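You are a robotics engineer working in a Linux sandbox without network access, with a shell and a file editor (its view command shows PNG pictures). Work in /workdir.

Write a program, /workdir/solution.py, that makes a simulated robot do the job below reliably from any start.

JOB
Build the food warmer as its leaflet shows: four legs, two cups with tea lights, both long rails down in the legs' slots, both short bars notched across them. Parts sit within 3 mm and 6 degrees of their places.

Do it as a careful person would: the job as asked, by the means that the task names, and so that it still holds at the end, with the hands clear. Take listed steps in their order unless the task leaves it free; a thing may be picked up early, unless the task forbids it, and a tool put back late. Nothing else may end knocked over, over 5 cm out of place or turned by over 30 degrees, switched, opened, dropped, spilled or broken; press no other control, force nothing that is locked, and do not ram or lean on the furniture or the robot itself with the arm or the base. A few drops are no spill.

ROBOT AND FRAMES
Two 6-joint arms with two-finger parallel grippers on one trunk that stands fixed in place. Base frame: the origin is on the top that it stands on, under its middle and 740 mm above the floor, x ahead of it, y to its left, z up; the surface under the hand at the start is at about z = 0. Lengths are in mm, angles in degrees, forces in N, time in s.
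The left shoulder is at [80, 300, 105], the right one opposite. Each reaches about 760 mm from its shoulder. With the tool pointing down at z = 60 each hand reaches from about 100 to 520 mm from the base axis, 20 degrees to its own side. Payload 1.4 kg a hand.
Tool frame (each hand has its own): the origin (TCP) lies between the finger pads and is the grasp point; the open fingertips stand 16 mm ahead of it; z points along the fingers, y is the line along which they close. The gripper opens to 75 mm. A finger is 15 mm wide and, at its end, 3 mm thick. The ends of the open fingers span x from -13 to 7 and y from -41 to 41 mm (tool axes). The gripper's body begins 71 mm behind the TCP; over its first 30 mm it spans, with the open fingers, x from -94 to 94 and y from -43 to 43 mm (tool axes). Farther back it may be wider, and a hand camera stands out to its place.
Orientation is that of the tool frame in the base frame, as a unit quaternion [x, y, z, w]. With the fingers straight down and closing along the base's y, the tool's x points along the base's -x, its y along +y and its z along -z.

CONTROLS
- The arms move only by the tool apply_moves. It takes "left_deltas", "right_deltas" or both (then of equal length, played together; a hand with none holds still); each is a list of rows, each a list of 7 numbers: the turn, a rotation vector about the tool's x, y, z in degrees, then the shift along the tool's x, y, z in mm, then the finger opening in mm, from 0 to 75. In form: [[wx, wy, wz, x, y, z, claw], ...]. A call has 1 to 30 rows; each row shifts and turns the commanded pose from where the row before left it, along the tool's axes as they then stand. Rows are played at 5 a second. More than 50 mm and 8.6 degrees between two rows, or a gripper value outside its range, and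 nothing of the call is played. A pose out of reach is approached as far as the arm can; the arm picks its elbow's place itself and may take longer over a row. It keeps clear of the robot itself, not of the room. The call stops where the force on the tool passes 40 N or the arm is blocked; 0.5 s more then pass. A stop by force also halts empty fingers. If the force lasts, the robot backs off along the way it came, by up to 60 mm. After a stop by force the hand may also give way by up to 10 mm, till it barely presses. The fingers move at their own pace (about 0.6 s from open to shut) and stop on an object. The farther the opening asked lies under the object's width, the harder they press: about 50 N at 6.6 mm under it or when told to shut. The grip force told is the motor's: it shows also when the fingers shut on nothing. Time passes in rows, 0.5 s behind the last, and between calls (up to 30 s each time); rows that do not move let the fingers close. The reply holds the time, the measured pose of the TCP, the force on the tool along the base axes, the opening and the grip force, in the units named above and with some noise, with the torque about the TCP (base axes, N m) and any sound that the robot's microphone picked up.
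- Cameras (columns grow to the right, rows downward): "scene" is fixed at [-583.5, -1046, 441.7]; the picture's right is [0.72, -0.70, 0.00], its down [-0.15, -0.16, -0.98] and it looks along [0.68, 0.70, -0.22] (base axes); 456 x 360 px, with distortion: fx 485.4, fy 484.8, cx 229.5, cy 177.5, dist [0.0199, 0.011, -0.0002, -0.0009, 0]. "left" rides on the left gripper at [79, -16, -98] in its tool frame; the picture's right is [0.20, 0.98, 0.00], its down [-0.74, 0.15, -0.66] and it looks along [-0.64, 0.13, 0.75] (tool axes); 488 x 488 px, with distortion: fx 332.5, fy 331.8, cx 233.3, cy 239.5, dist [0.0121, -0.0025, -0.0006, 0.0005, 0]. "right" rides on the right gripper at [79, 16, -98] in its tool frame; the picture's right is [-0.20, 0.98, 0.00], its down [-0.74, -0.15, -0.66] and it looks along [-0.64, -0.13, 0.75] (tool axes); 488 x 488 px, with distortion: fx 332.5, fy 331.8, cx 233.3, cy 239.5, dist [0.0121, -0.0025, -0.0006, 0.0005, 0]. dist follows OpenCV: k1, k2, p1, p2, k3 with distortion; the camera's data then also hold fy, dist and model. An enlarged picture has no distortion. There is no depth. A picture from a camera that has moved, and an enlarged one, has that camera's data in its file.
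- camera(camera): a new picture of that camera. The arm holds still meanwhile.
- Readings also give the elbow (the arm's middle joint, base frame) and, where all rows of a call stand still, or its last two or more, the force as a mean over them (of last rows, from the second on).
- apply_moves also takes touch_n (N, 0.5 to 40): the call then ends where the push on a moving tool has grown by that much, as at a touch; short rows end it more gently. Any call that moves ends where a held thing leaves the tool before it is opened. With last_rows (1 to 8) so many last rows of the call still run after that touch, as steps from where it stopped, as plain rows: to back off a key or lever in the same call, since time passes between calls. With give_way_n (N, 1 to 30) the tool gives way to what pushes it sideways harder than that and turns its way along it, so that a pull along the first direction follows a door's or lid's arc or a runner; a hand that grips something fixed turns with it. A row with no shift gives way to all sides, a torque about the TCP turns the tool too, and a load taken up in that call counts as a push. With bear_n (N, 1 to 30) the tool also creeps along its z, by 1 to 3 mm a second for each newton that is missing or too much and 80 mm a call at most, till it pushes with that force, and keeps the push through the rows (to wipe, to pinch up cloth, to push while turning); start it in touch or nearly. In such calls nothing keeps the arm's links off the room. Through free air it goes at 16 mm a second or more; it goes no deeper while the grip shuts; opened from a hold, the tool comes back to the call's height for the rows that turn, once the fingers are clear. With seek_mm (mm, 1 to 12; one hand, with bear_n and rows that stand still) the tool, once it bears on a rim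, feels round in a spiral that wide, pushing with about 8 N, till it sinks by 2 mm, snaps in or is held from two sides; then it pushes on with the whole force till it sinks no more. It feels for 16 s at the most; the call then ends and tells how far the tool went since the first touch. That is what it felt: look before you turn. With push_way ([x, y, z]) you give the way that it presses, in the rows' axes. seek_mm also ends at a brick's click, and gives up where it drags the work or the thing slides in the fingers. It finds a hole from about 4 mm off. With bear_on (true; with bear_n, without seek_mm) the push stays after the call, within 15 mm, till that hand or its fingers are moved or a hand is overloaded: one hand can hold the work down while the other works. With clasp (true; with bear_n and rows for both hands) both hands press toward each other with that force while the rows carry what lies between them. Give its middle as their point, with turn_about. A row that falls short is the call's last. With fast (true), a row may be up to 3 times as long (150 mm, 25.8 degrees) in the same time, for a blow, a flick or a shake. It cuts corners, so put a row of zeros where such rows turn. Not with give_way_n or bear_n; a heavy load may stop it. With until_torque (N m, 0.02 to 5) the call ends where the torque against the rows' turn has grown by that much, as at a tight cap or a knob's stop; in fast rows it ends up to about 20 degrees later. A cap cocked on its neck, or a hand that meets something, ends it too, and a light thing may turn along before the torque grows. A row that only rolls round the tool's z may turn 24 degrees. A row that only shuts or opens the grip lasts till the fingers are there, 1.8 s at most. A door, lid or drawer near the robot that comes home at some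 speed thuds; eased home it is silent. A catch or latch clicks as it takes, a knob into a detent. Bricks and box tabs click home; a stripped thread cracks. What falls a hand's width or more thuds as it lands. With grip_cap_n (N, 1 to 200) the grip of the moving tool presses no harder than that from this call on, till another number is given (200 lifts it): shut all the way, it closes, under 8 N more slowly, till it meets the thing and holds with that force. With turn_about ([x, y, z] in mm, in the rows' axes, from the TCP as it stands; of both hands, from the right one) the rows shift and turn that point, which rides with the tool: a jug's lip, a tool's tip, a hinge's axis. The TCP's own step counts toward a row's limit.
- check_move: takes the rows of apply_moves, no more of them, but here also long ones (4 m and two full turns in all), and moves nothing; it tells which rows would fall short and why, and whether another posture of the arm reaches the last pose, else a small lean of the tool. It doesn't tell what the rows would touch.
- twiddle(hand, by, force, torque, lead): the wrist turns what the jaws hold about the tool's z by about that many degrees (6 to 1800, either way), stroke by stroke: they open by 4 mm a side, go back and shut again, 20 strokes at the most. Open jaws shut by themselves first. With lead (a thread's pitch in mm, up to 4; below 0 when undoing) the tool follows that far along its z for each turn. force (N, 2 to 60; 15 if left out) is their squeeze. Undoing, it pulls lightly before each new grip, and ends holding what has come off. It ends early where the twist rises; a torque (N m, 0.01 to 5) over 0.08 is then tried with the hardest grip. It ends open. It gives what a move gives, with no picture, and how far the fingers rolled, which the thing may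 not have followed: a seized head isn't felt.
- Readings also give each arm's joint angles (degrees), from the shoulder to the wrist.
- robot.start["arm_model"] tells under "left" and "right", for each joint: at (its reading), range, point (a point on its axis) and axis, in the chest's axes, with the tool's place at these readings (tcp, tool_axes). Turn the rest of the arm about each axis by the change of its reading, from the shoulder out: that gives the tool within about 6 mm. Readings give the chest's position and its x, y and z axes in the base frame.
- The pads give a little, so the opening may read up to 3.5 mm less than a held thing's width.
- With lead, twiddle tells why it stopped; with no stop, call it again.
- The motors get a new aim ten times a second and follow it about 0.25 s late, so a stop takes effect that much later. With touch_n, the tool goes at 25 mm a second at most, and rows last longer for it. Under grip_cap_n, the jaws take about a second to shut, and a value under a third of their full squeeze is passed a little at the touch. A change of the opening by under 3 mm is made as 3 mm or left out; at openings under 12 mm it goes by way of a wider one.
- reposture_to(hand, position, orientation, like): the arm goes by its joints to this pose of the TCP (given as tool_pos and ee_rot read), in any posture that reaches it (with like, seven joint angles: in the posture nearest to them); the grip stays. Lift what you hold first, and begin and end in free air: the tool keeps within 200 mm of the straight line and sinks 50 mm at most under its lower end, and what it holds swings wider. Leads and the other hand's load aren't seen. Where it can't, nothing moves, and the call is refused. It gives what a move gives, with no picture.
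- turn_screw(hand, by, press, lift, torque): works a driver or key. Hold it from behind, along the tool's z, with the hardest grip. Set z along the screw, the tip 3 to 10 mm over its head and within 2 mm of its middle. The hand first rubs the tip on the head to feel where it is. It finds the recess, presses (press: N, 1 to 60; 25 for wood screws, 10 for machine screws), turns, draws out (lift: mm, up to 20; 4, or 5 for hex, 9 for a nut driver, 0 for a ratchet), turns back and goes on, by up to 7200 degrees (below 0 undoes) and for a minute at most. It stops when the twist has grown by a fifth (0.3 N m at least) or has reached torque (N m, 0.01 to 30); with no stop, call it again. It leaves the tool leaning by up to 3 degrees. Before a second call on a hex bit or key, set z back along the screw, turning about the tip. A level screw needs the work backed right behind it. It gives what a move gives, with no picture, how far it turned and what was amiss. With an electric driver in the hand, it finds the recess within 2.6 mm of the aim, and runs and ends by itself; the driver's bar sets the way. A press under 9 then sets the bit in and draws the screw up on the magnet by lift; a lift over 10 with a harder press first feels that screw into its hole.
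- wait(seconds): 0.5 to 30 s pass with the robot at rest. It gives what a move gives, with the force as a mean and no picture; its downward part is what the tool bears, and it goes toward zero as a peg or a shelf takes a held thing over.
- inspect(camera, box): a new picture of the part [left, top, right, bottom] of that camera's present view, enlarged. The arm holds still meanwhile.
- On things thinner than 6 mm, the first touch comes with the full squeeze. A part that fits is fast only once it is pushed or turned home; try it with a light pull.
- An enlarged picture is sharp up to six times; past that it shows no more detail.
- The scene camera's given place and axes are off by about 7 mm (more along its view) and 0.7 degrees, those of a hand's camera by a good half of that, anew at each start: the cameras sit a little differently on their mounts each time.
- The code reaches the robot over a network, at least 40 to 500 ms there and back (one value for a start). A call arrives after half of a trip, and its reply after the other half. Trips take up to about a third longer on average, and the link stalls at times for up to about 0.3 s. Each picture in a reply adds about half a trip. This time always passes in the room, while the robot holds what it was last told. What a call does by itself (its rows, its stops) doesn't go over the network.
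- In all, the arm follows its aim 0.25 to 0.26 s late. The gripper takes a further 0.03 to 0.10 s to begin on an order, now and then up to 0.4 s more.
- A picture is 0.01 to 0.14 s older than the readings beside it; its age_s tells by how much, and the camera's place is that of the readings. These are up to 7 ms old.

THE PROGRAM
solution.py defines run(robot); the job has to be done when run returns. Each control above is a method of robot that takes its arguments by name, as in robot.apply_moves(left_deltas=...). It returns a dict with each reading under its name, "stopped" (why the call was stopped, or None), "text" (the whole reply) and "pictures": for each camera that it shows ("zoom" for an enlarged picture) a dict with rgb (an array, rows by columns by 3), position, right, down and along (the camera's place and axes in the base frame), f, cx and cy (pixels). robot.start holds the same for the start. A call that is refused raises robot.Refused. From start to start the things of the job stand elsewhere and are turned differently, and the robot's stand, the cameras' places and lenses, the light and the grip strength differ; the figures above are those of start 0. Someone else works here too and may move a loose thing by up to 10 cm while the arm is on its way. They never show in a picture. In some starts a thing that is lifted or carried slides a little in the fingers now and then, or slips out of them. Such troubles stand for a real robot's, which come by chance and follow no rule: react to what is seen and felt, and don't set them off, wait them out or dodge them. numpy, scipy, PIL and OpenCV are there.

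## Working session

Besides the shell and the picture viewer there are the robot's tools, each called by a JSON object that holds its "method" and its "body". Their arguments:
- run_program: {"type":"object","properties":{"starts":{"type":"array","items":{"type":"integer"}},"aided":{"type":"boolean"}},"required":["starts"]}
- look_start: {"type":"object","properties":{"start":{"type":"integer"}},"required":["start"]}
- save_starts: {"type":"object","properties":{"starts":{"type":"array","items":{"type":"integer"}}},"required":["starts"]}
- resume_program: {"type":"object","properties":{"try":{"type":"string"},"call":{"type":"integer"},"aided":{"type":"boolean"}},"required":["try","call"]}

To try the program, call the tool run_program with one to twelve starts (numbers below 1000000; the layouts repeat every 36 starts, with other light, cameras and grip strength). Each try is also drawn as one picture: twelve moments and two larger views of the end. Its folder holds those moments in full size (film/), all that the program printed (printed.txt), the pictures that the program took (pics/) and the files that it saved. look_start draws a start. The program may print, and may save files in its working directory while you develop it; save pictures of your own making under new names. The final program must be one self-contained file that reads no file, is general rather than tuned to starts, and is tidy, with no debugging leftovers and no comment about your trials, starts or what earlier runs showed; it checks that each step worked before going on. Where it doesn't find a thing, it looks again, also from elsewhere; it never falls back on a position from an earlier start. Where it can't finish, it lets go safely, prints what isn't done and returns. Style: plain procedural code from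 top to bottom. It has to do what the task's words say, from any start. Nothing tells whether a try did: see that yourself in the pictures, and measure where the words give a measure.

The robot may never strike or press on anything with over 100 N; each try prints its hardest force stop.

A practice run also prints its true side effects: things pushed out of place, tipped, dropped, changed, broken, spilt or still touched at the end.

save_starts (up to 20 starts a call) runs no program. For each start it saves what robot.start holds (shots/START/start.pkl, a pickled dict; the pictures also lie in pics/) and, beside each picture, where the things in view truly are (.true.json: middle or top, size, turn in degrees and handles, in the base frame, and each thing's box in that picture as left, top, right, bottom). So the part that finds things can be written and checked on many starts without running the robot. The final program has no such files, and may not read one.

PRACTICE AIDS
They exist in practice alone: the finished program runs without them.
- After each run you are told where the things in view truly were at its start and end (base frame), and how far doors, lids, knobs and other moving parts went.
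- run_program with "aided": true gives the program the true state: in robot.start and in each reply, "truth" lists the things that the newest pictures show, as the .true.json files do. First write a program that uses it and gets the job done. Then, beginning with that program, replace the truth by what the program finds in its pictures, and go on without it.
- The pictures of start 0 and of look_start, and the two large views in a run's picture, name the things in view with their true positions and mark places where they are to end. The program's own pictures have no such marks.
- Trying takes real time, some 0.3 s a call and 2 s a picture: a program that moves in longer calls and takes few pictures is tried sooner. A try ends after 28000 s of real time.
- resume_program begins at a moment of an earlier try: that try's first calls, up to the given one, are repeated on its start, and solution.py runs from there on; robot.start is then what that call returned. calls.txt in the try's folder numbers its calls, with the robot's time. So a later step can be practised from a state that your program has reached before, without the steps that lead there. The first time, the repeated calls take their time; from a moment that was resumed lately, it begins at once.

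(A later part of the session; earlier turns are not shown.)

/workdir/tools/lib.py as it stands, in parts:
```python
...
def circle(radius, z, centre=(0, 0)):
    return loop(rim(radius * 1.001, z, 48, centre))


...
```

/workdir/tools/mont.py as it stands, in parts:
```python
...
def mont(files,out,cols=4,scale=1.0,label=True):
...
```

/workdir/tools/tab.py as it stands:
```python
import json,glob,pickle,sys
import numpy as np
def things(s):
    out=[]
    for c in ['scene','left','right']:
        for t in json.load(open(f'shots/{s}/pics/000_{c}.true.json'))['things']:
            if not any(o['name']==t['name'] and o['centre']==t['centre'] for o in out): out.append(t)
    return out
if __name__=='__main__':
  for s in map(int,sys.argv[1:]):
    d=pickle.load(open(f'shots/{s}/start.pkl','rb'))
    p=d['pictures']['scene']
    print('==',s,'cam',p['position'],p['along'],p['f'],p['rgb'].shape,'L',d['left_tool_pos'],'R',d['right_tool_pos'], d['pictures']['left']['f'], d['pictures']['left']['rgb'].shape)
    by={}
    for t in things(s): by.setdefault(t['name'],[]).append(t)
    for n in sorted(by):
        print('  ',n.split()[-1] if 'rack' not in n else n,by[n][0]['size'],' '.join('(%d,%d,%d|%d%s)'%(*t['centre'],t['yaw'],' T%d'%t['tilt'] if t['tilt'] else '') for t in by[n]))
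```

```bash
cd /workdir; cat > tools/layouts.py <<'E'
import sys; sys.path.insert(0,'/workdir/tools')
from tab import things
import numpy as np,cv2,pickle
COL={'cup':(0,0,255),'light':(200,0,200),'leg':(0,170,220),'rail':(150,100,0),'bar':(30,80,160),'base':(0,0,0),'leaflet':(0,160,0)}
def kind(t): return t['name'].split()[-1] if 'rack' not in t['name'] else t['name']
if __name__=='__main__':
    ims=[]
    for s in range(36):
        im=np.full((220,330,3),255,np.uint8); P=lambda x,y:(int(190-y/4),int(190-x/4)); n={}
        for t in things(s):
            k=kind(t); n[k]=n.get(k,0)+1; a=np.radians(t['yaw']); R=np.array([[np.cos(a),-np.sin(a)],[np.sin(a),np.cos(a)]])
            c=np.array([(1,1),(-1,1),(-1,-1),(1,-1)])*np.array(t['size'][:2])/2@R.T+t['centre'][:2]
            cv2.polylines(im,[np.array([P(*p) for p in c])],True,COL.get(k,(170,170,170)),1,cv2.LINE_AA)
        for y in (300,-300,0): cv2.circle(im,P(60 if y else 0,y),10,(0,0,0),-1)
        miss=[k for k,c in dict(cup=2,light=2,leg=4,rail=2,bar=2,base=1).items() if n.get(k,0)<c]
        cv2.putText(im,'%d %s'%(s,' '.join(miss)),(3,14),0,.5,(0,0,0)); cv2.rectangle(im,(0,0),(329,219),(0,0,0)); ims.append(im)
    from mont import mont; mont(ims,'pics/m.png',6)
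E
python tools/layouts.py
```

```text
(no output)
```

View /workdir/pics/m.png

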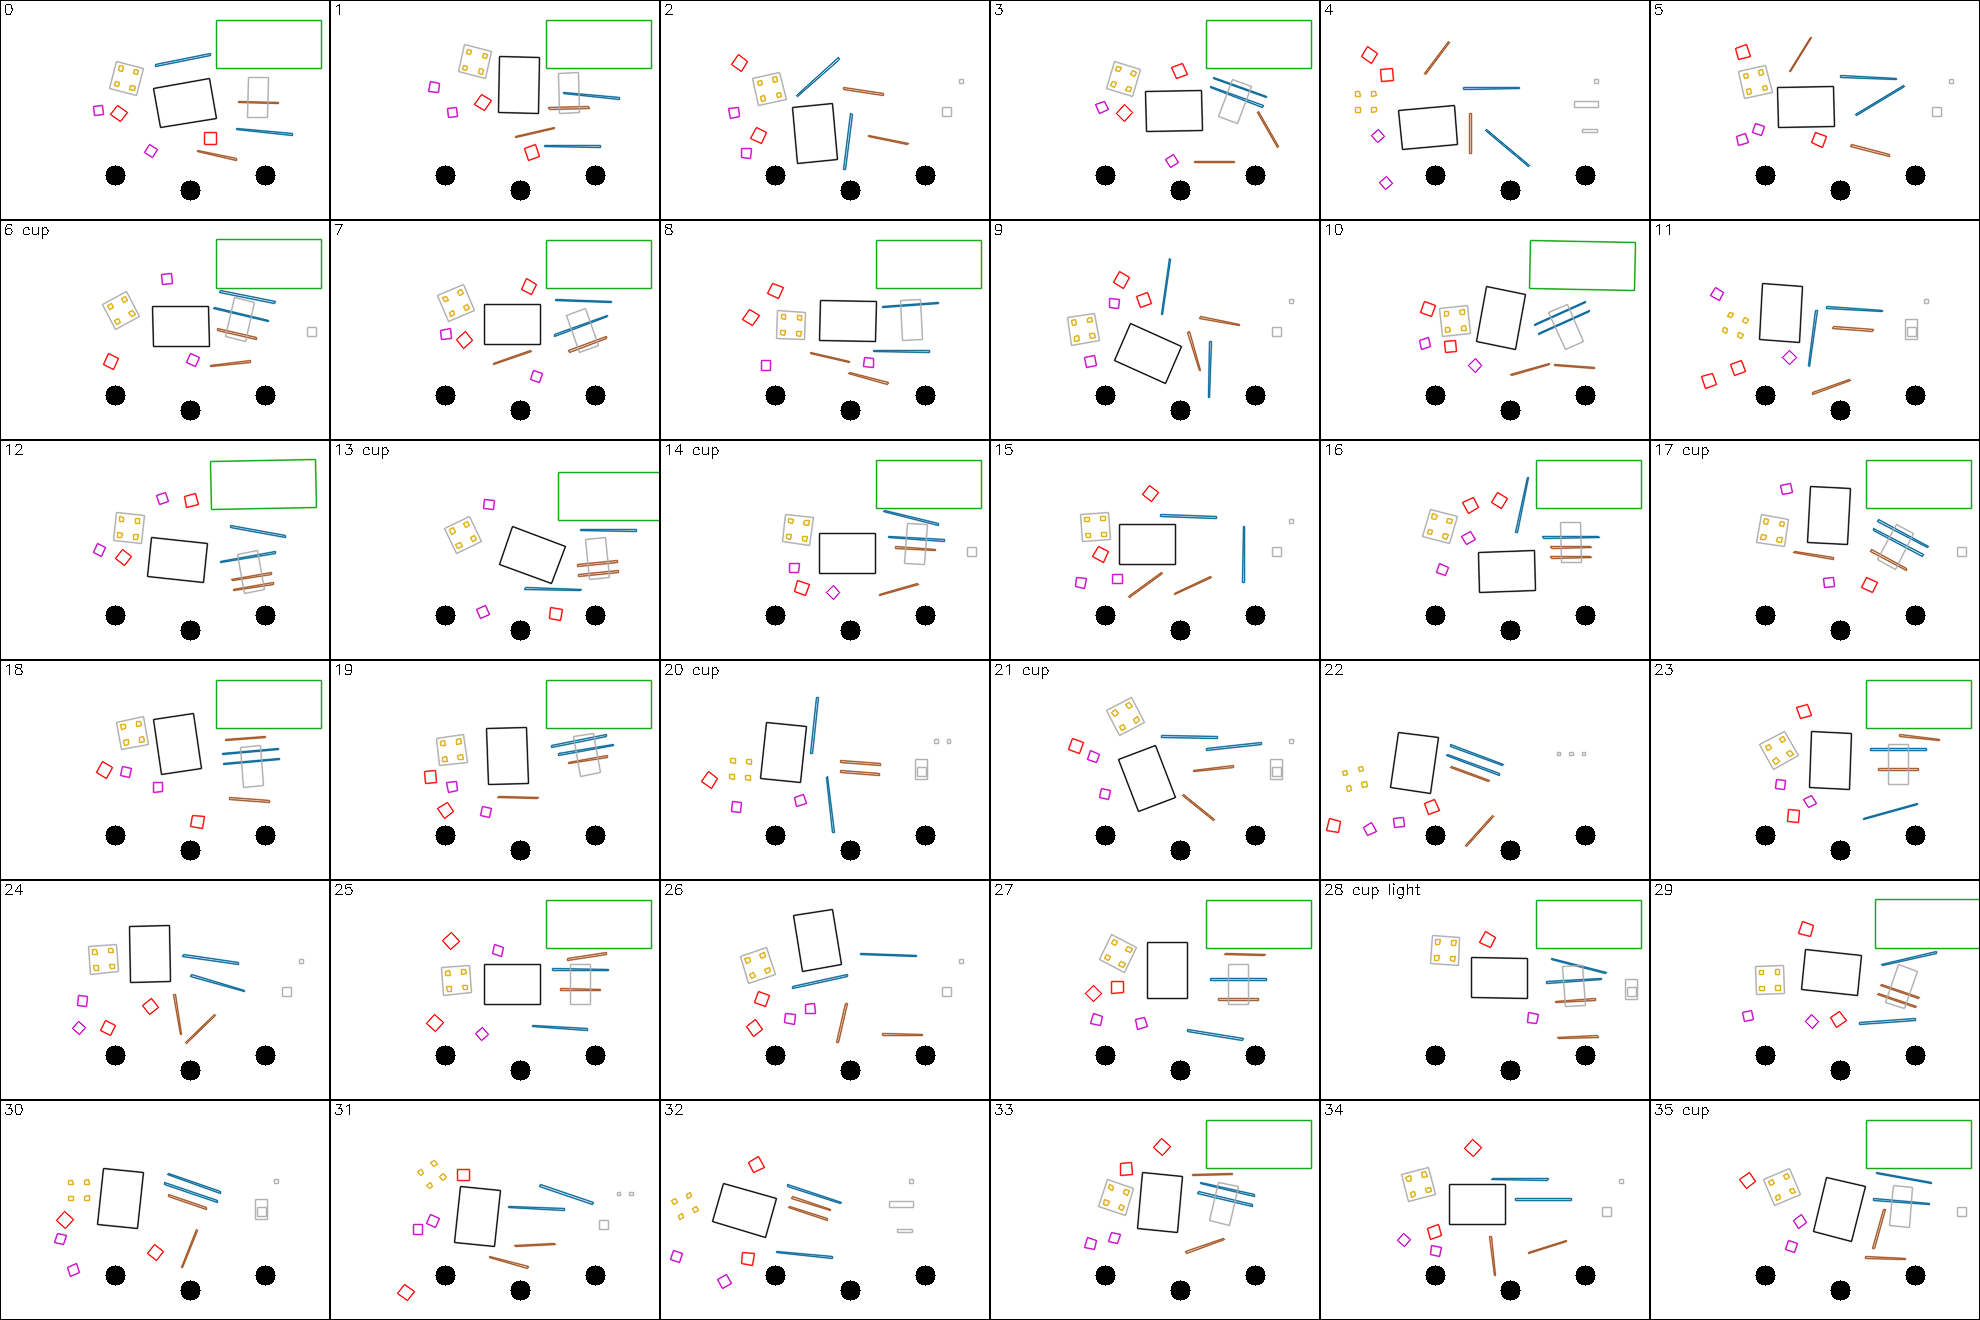

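```bash
cd /workdir && ls . src exp tools runs && cat src/a_geometry.py
```

```text
.:
exp
pics
runs
shots
solution.py
src
start0
tools

exp:
common.py
cur.py
e1b.py
e2.py
e3.py

runs:
002_start1
004_start4
005_start0
006_start0
007_start0
008_start0
009_start0
009_start37
010_start0
011_start0
012_start29
013_start0
014_start0
015_start0
015_start1
015_start2

src:
a_geometry.py
b_models.py
c_fit.py
d_arm.py

tools:
__pycache__
build.py
cal1.py
cal2.py
dbg.py
dev.py
eng.py
fing.py
fric.py
fric2.py
geo1.py
geo2.py
geo3.py
kin.py
layouts.py
lib.py
mont.py
tab.py
"""Builds the food warmer: cups, tea lights, legs, rails and bars, in the order of its leaflet.

Poses are 4 x 4 matrices in the base frame, in mm and degrees. Parts are found by their colour and
measured by fitting their edges to the hand cameras' pictures. A part's frame lies in the middle of its
underside, with x along its length or its slot.
"""
import itertools

import cv2
import numpy as np
from numpy.linalg import inv, norm
from scipy.spatial import ConvexHull
from scipy.spatial.transform import Rotation

SIDE = {"left": 1, "right": -1}
OTHER = {"left": "right", "right": "left"}
CORNERS = ((1, 1), (-1, 1), (-1, -1), (1, -1))
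state = {}


# ---------------------------------------------------------------- poses and solids

def turn(axis, degrees):
    """A turn about axis 0, 1 or 2. Like shift, it also takes arrays."""
    angle = np.radians(degrees)
    i, j = (axis + 1) % 3, (axis + 2) % 3
    pose = np.tile(np.eye(4), np.shape(angle) + (1, 1))
    pose[..., i, i] = pose[..., j, j] = np.cos(angle)
    pose[..., j, i] = np.sin(angle)
    pose[..., i, j] = -np.sin(angle)
    return pose


def shift(x, y, z):
    pose = np.tile(np.eye(4), np.broadcast(x, y, z).shape + (1, 1))
    pose[..., 0, 3], pose[..., 1, 3], pose[..., 2, 3] = x, y, z
    return pose


def twist(step):
    """The pose for a shift and a rotation vector, six numbers in all."""
    step = np.asarray(step, float)
    pose = shift(step[..., 0], step[..., 1], step[..., 2])
    pose[..., :3, :3] = Rotation.from_rotvec(np.radians(step[..., 3:])).as_matrix()
    return pose


def untwist(pose):
    return np.concatenate([pose[..., :3, 3], np.degrees(Rotation.from_matrix(pose[..., :3, :3]).as_rotvec())], -1)


def at(pose, points):
    """Points given in the frame of a pose (or of each of many), seen from outside."""
    points = np.asarray(points, float)
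    if pose.ndim == 2:
        return points @ pose[:3, :3].T + pose[:3, 3]
    return points @ pose[..., :3, :3].swapaxes(-1, -2) + pose[..., None, :3, 3]


def unit(vectors):
    return vectors / np.maximum(norm(vectors, axis=-1, keepdims=True), 1e-9)


def yaw_of(pose):
    return np.degrees(np.arctan2(pose[1, 0], pose[0, 0]))


def tilt_of(pose):
    return np.degrees(np.arccos(np.clip(pose[2, 2], -1, 1)))


def carry_over(pose):
    """Takes a small twist from the frame of the pose into the outer frame."""
    axes = pose[:3, :3]
    return np.block([[axes, np.radians(np.cross(pose[:3, 3], axes.T).T)], [np.zeros((3, 3)), axes]])


def doubt(deviations, frame=np.eye(4)):
    """The covariance of a twist that has these deviations in the given frame."""
    carry = carry_over(frame)
    return carry @ np.diag(np.square(deviations)) @ carry.T


def box(low, high):
    """A solid is convex and is kept as its corners and its planes (normal, distance)."""
    low, high = np.minimum(low, high), np.maximum(low, high)
    corners = np.array(list(itertools.product(*zip(low, high))), float)
    return corners, np.c_[np.r_[np.eye(3), -np.eye(3)], np.r_[high, -low]]


def hull(corners):
    planes = np.unique(ConvexHull(corners).equations.round(4), axis=0)
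    return np.array(corners, float), planes * [1, 1, 1, -1]


def rim(radius, z, count, centre=(0, 0)):
    angle = np.arange(count) * 2 * np.pi / count
    return np.c_[centre[0] + radius * np.cos(angle), centre[1] + radius * np.sin(angle), np.full(count, z)]


def drum(radius, low, high, centre=(0, 0), count=16):
    return hull(np.r_[rim(radius, low, count, centre), rim(radius, high, count, centre)])


def placed(solids, pose):
    moved = []
    for corners, planes in solids:
        normals = planes[:, :3] @ pose[:3, :3].T
        moved.append((at(pose, corners), np.c_[normals, planes[:, 3] + normals @ pose[:3, 3]]))
    return moved


def hidden(points, eye, solids, grow):
    """Which of the points lie behind a solid as seen from the eye."""
    result = np.zeros(len(points), bool)
    for _, planes in solids:
        rate = (points - eye) @ planes[:, :3].T
        rate[np.abs(rate) < 1e-9] = 1e-9
        cut = (planes[:, 3] + grow - planes[:, :3] @ eye) / rate
        result |= np.where(rate < 0, cut, 0).max(1) < np.where(rate > 0, cut, 1).min(1).clip(max=1)
    return result


# ---------------------------------------------------------------- the arms

UPPER_ARM, FOREARM, FOREARM_ANGLE = 264, np.hypot(245, 60), np.arctan2(60, 245)
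FLANGE_TO_TOOL = turn(1, 90) @ shift(44, 0, 166.3)
LOWEST, HIGHEST = np.array([-140, -88, -88, -88, -88, -118]), np.array([140, 118, 85, 88, 88, 118])
TOOL_DOWN = turn(1, 180)


def links(hand, joints):
    """The frames of elbow, wrist, hand root and tool at these joint angles."""
    q = np.moveaxis(joints, -1, 0)
    elbow = shift(60, 300 * SIDE[hand], 105) @ turn(2, q[0]) @ shift(20, 0, 0) @ turn(1, q[1]) @ shift(0, 0, UPPER_ARM)
    wrist = elbow @ turn(1, q[2]) @ shift(245, 0, 60)
    root = wrist @ turn(1, q[3]) @ shift(74, 0, 0)
    return elbow, wrist, root, root @ turn(2, q[4]) @ turn(0, q[5]) @ FLANGE_TO_TOOL


def forward(hand, joints):
    return links(hand, joints)[3]


def inverse(hand, pose):
    """The joint angles for a pose of the tool, or for each of many. A stretched elbow is past its limit."""
    flange = shift(-60, -300 * SIDE[hand], -105) @ pose @ inv(FLANGE_TO_TOOL)
    swing = np.arctan2(flange[..., 1, 3], flange[..., 0, 3])
    flange = turn(2, -np.degrees(swing)) @ flange
    side = np.arcsin(np.clip(flange[..., 1, 0], -1, 1))
    pitch = np.arctan2(-flange[..., 2, 0], flange[..., 0, 0])
    roll = np.arctan2(-flange[..., 1, 2], flange[..., 1, 1])
    out, up = flange[..., 0, 3] - 20 - 74 * np.cos(pitch), flange[..., 2, 3] + 74 * np.sin(pitch)
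    bend = np.arccos(np.clip((out ** 2 + up ** 2 - UPPER_ARM ** 2 - FOREARM ** 2) / (2 * UPPER_ARM * FOREARM), -1, 1))
    shoulder = np.arctan2(out, up) - np.arctan2(FOREARM * np.sin(bend), UPPER_ARM + FOREARM * np.cos(bend))
    elbow = bend + FOREARM_ANGLE - np.pi / 2
    return np.degrees(np.stack([swing, shoulder, elbow, pitch - shoulder - elbow, side, roll], -1))


def joint_room(joints):
    """How many degrees the nearest joint limit is away. The elbow's limit lies short of the stretch."""
    return np.minimum(np.minimum(joints - LOWEST, HIGHEST - joints).min(-1), joints[..., 2] + 62)
```

```bash
cd /workdir && cat src/b_models.py src/c_fit.py
```

```text
# ---------------------------------------------------------------- the shapes of parts and fingers

def edge(start, end, radius=0, outward=(0, 0, 0)):
    """With a radius it is the outline of a rounded edge, which shows only toward the outward side."""
    return [np.r_[start, end, radius, outward]]


def loop(points):
    return [e for a, b in zip(points, np.roll(points, -1, 0)) for e in edge(a, b)]


def circle(radius, z, centre=(0, 0)):
    return loop(rim(radius * 1.001, z, 48, centre))


def square(half, z, centre=(0, 0)):
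    return loop([(centre[0] + a * half, centre[1] + b * half, z) for a, b in CORNERS])


def tube(inner, outer, low, high):
    stave = [box((inner + 0.1, -0.14 * outer, low), (0.99 * outer, 0.14 * outer, high))]
    return [solid for angle in range(0, 360, 15) for solid in placed(stave, turn(2, angle))]


def base_shape():
    edges, solids = [], [box((-111, -79, 1), (111, 79, 12)), box((-109, -77, 0), (109, 77, 13))]
    for s in (1, -1):
        edges += edge((-109, s * 77, 10), (109, s * 77, 10), 3, (0, s * 0.7, 0.7))
        edges += edge((s * 109, -77, 10), (s * 109, 77, 10), 3, (s * 0.7, 0, 0.7))
        edges += circle(27.1, 19.1, (s * 40, 0)) + circle(24.3, 19.1, (s * 40, 0))
    for x, y in np.multiply(CORNERS, (90, 56)):
        edges += square(13.73, 35, (x, y)) + square(9.55, 35, (x, y))
        for a, b in np.multiply(CORNERS, 13.73):
            edges += edge((x + a, y + b, 16), (x + a, y + b, 35))
        solids.append(box((x - 13.73, y - 13.73, 13), (x + 13.73, y + 13.73, 35)))
    return edges, solids


def cup_shape():
    edges = circle(23.5, 20) + circle(20.7, 20) + circle(23.5, 0)
    edges += edge((0, 0, 0), (0, 0, 20), 23.5) + edge((0, 0, 20), (0, 0, 0), 23.5)
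    return edges, tube(19.8, 23.5, 0, 20) + [drum(23.2, 0, 2.7)]


def light_shape():
    edges = circle(19, 22) + circle(19, 0) + edge((0, 0, 0), (0, 0, 22), 19) + edge((0, 0, 22), (0, 0, 0), 19)
    return edges, [drum(19, 0, 21.9, count=32)]


def leg_shape():
    edges = square(8.85, 2) + square(8.9, 74)
    for a, b in CORNERS:
        edges += edge((a * 8.87, b * 8.87, 2), (a * 8.87, b * 8.87, 86.7)) + edge((a * 9, b * 3.7, 74), (a * 9, b * 3.7, 86.7))
        edges += edge((-7.5, a * (6.3 + 1.2 * b), 86.5), (7.5, a * (6.3 + 1.2 * b), 86.5), 1.5, (0, a * b * 0.7, 0.7))
        edges += edge((b * 7.5, a * 5.1, 86.5), (b * 7.5, a * 7.5, 86.5), 1.5, (b * 0.7, 0, 0.7))
    return edges, [box((-8.9, -8.9, 2), (8.9, 8.9, 74))] + [box((-8.9, a * 3.7, 74), (8.9, a * 8.9, 87.3)) for a in (1, -1)]


def strip_shape(half_outline, blocks):
    """A flat part 6 mm thick, from half of its outline and the blocks (x0, x1, z0, z1) that fill that half."""
    outline = half_outline + [(-x, z) for x, z in half_outline[::-1]]
    edges = [e for y in (3, -3) for e in loop([(x, y, z) for x, z in outline])]
    edges += [e for x, z in outline for e in edge((x, -3, z), (x, 3, z))]
    return edges, [box((s * x0, -3, z0), (s * x1, 3, z1)) for x0, x1, z0, z1 in blocks for s in (1, -1)]


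def rail_shape():
    outline = [(78.4, 0), (80, 1.6), (80, 4), (100, 4), (100, 1.6), (101.6, 0), (112, 0), (112, 20.2), (108.2, 24),
               (46.7, 24), (45.7, 23), (45.7, 11.6), (38.3, 11.6), (38.3, 23), (37.3, 24)]
    return strip_shape(outline, [(0, 37.3, 0, 24), (0, 78.4, 0, 11.6), (46.7, 108.2, 4, 24), (101.6, 112, 0, 20.2)])


def bar_shape():
    outline = [(51.1, 0), (52.3, 1.2), (52.3, 12.4), (59.7, 12.4), (59.7, 1.2), (60.9, 0), (80, 0), (80, 20.2), (76.2, 24)]
    return strip_shape(outline, [(0, 51.1, 0, 24), (0, 76.2, 12.4, 24), (60.9, 80, 0, 20.2)])


def finger_shape(opening):
    """The edges of both fingers, and the solids of the gripper that its camera sees, in the tool frame."""
    lines = [((8.4, -0.93, 13), (8.76, 2.63, -48)), ((7.32, 3.33, 12), (7.41, 6.61, -7)),
             ((7.64, 7.55, -13), (7.9, 21.01, -46)), ((-6.69, -0.33, 12), (-39.12, 1.4, -24))]
    lines += [((6.25, 0.6, 16), (6.25, 1.9, 16))] * 3
    edges, solids = [], [box((-94, -44, -85), (6, 44, -63))]
    for s in (1, -1):
        for line in lines:
            edges += edge(*(np.add(line, (0, opening / 2, 0)) * (1, s, 1)))
        solids += placed(FINGER[s], shift(0, s * opening / 2, 0))
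    return np.array(edges), solids


def finger_solids(s):
    levels = [(15, -4, 0, 2.5), (-10, -25, 0.8, 6.5), (-46, -58, 2.7, 20), (-62, -94, 3.5, 22)]
    rings = [[(x, s * y, z) for x in (back, 7) for y in (inner, outer)] for z, back, inner, outer in levels]
    return [hull(a + b) for a, b in zip(rings, rings[1:])]


FINGER = {s: finger_solids(s) for s in (1, -1)}
SHAPES = {kind: (np.array(edges), solids) for kind, (edges, solids) in
          dict(base=base_shape(), cup=cup_shape(), light=light_shape(), leg=leg_shape(), rail=rail_shape(),
               bar=bar_shape()).items()}


# ---------------------------------------------------------------- fitting a shape to pictures

def make_view(picture, hand):
    """A picture without distortion, with the gripper that hides part of it."""
    rgb, focal, centre = picture["rgb"], picture["f"], np.array([picture["cx"], picture["cy"]])
    if "dist" in picture:
        lens = np.array([[focal, 0, centre[0]], [0, picture["fy"], centre[1]], [0, 0, 1]])
        ideal = np.array([[focal, 0, centre[0]], [0, focal, centre[1]], [0, 0, 1]])
        maps = cv2.initUndistortRectifyMap(lens, np.array(picture["dist"]), None, ideal, rgb.shape[1::-1], cv2.CV_32FC1)
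        rgb = cv2.remap(rgb, *maps, cv2.INTER_CUBIC, borderMode=cv2.BORDER_REPLICATE)
    view = dict(image=cv2.GaussianBlur(rgb.astype(np.float32) + 12, (0, 0), 0.7), focal=focal, centre=centre,
                hand=hand, joints=state["joints"][hand] + state["play"][hand], opening=state["opening"][hand], maps={})
    view["rgb"] = rgb  #DBG
    return locate_view(view)


def locate_view(view):
    """Gives a view its place by the arm's latest calibration."""
    tool = true_pose(view["hand"], view["joints"])
    view.update(tool=tool, pose=tool @ state["mount"][view["hand"]], gripper=placed(finger_shape(view["opening"])[1], tool))
    return view


def pixels(view, points):
    local = (points - view["pose"][:3, 3]) @ view["pose"][:3, :3]
    return local[..., :2] / np.maximum(local[..., 2:], 1) * view["focal"] + view["centre"]


def in_sight(view, points, blockers, border=4):
    """Which points lie in the picture with no blocker in front of them."""
    uv, eye = pixels(view, points), view["pose"][:3, 3]
    free = ((points - eye) @ view["pose"][:3, 2] > 20) & (uv > border).all(1)
    free &= (uv < np.array(view["image"].shape[1::-1]) - 1 - border).all(1)
    free[free] = ~hidden(points[free], eye, blockers, 0.8)
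    return free


def edge_points(view, shape, pose, blockers, spacing, border=4):
    """Points on the visible edges of a shape, in its own frame, and the edges' directions there."""
    edges, solids = shape
    eye = at(inv(pose), view["pose"][:3, 3])
    length = norm(pixels(view, at(pose, edges[:, :3])) - pixels(view, at(pose, edges[:, 3:6])), axis=1)
    count = np.clip(length / spacing + np.arange(len(edges)) * 0.618 % 1, 0, 150).astype(int)
    rows = np.repeat(edges, count, 0)
    share = (np.arange(len(rows)) - np.repeat(np.cumsum(count) - count, count) + 0.5) / np.repeat(count, count)
    along = rows[:, 3:6] - rows[:, :3]
    points = rows[:, :3] + along * share[:, None]
    across = unit(np.cross(along, points - eye))
    facing = (across * rows[:, 7:]).sum(1)
    points += across * np.where(facing < 0, -rows[:, 6], rows[:, 6])[:, None]
    keep = in_sight(view, at(pose, points), blockers, border) & ((np.abs(facing) > 0.7) | ~rows[:, 7:].any(1))
    keep[keep] = ~hidden(points[keep], eye, solids, -0.15)
    return points[keep], unit(along[keep])


def edge_geometry(view, points, along, pose):
    """Where edge points lie in the picture, their normals there, and how far a twist moves them that way."""
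    uv = pixels(view, at(pose, points))
    normals = unit(pixels(view, at(pose, points + 0.1 * along)) - uv)[:, ::-1] * (-1, 1)
    in_camera = inv(view["pose"]) @ pose
    local = at(in_camera, points)
    slope = np.c_[normals, -(normals * local[:, :2]).sum(1) / local[:, 2]] * view["focal"] / local[:, 2:]
    slope = slope @ in_camera[:3, :3]
    return uv, normals, np.c_[slope, np.radians(np.cross(points, slope))]


def edges_across(view, uv, normals, reach):
    """The offsets and strengths of the picture's edges along each normal."""
    steps = np.arange(-reach - 1, reach + 1.01, 0.5)
    colours = 0
    for aside in (-1.5, 0, 1.5):
        spots = (uv + aside * normals[:, ::-1] * (1, -1))[:, None] + steps[:, None] * normals[:, None]
        colours += cv2.remap(view["image"], spots.astype(np.float32), None, cv2.INTER_CUBIC,
                             borderMode=cv2.BORDER_REPLICATE) / 3
    change = (colours[:, 2:] - colours[:, :-2]) / colours[:, 1:-1]
    contrast = np.sqrt(change.mean(2) ** 2 + 9 * change.var(2))
    linear = contrast * colours.mean(2)[:, 1:-1] ** 2
    before, here, after = linear[:, :-2], linear[:, 1:-1], linear[:, 2:]
    peak, contrast = (here > before) & (here >= after), contrast[:, 1:-1]
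    offsets = steps[2:-2] + 0.25 * (before - after) / np.minimum(before - 2 * here + after, -1e-9) * peak
    return offsets, peak * contrast ** 2 / (contrast ** 2 + 0.03 ** 2) * np.minimum(contrast / 0.15 + 0.4, 1)


def edge_maps(view, spread):
    """For each of twelve directions, how much of an edge there is within so many pixels."""
    maps = view["maps"]
    if not maps:
        logs = np.log(view["image"])
        logs = logs + 2 * (logs - logs.mean(2, keepdims=True))
        dx, dy = cv2.Sobel(logs, cv2.CV_32F, 1, 0) / 8, cv2.Sobel(logs, cv2.CV_32F, 0, 1) / 8
        cos, sin = (cv2.GaussianBlur(m.mean(2), (0, 0), 1) for m in (dx * dx - dy * dy, 2 * dx * dy))
        size = np.hypot(cos, sin) + 1e-9
        strength = size / (size + 0.025 ** 2) * np.minimum(1.3 * size / cv2.dilate(size, np.ones((5, 5))), 1)
        match = (np.maximum(cos * np.cos(a) + sin * np.sin(a), 0) / size for a in np.arange(12) * np.pi / 6)
        maps[0] = [(255 * strength * np.square(m * m)).astype(np.uint8) for m in match]
    if spread not in maps:
        disc = cv2.getStructuringElement(cv2.MORPH_ELLIPSE, (2 * spread + 1,) * 2)
        wide = [cv2.GaussianBlur(cv2.dilate(m, disc), (0, 0), 0.5 + spread / 2) for m in maps[0]]
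        maps[spread] = np.pad(wide, ((0, 0), (1, 1), (1, 1)), constant_values=38)
    return maps[spread]


def search(view, shape, guess, covariance, blockers, keep=5):
    """The few poses within the given doubt at which the shape's edges best meet the picture's."""
    random = np.random.default_rng(0)
    points, along = edge_points(view, shape, guess, blockers, 5, -10)
    if len(points) < 8:
        return [guess]
    chosen = random.permutation(len(points))[:160]
    points = points[chosen]
    uv, normals, _ = edge_geometry(view, points, along[chosen], guess)
    direction = np.round(np.arctan2(normals[:, 1], normals[:, 0]) * 12 / np.pi).astype(int) % 12
    variances, axes = np.linalg.eigh(covariance)
    scale = (axes * np.sqrt(variances.clip(0))).T

    def project(trials):
        return pixels(view, at(guess @ twist(trials @ scale), points))

    def score(trials, spread):
        maps = edge_maps(view, spread)
        spots = np.rint(project(trials) + 1).astype(int).clip(0, np.array(maps.shape[:0:-1]) - 1)
        return maps[direction, spots[..., 1], spots[..., 0]].mean(1) / 255 - 0.004 * (trials ** 2).sum(1)

    motion = (project(0.01 * np.eye(6)) - uv).reshape(6, -1) / 0.01
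    metric = motion @ motion.T / len(points)
    trials = random.normal(size=(2500, 6)) * np.linspace(0, 2, 2500)[:, None] ** 0.4
    for spread in [s for s in (12, 6, 3, 1) if s < max(0.6 * np.sqrt(np.trace(metric)), 2)]:
        stride = np.linalg.cholesky(inv(metric / (0.6 * spread) ** 2 + 4 * np.eye(6))).T
        trials = trials[np.argsort(-score(trials, spread))[:30]]
        for size in (1, 1, 1, 0.5, 0.5):
            near = trials[:, None] + size * random.normal(size=(30, 24, 6)) @ stride
            near[:, 0] = trials
            scores = score(near.reshape(-1, 6), spread).reshape(30, -1)
            trials = near[np.arange(30), scores.argmax(1)]
    best = []
    for trial in trials[np.argsort(-scores.max(1))]:
        if all((trial - other) @ metric @ (trial - other) > 4 for other in best):
            best.append(trial)
    return [guess @ twist(trial @ scale) for trial in best[:keep]]


def refine(views, shape, pose, guess, covariance, blockers, widths=(3, 1.5, 1, 0.7)):
    """Draws a pose onto the pictures' edges. Gives it with its covariance and the share of edges found."""
    prior = inv(covariance + 1e-6 * np.eye(6))
    for width in widths:
        found = []
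        for view, solids in zip(views, blockers):
            points, along = edge_points(view, shape, pose, solids, 4)
            if len(points) > 2:
                uv, normals, slopes = edge_geometry(view, points, along, pose)
                found.append((slopes, *edges_across(view, uv, normals, int(3 * width + 1))))
        if not found:
            return guess, covariance, 0.0
        slopes, offsets, strengths = (np.concatenate(column) for column in zip(*found))
        step, off_guess = np.zeros(6), untwist(inv(guess) @ pose)
        for _ in range(6):
            votes = strengths * np.exp(-0.5 * ((offsets - (slopes @ step)[:, None]) / width) ** 2)
            weight = 1 / (votes.sum(1) + 0.25) / (2 * width) ** 2
            information = slopes.T @ (slopes * (weight * votes.sum(1))[:, None]) + prior
            step = np.linalg.solve(information, slopes.T @ (weight * (votes * offsets).sum(1)) - prior @ off_guess)
        pose = pose @ twist(step)
    return pose, inv(information), votes.max(1).sum() / (len(votes) + 10)


def fit(views, kind, guess, covariance, others=()):
    """The pose of a part in views of it, its covariance, and the share of its edges that were found."""
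    blockers = [view["gripper"] + list(others) for view in views]
    starts = search(views[0], SHAPES[kind], guess, covariance, blockers[0])
    result = max((refine(views, SHAPES[kind], start, guess, covariance, blockers) for start in starts), key=lambda r: r[2])
    dbg.fitted(views, kind, SHAPES[kind], result, blockers, guess)  #DBG
    return result
```

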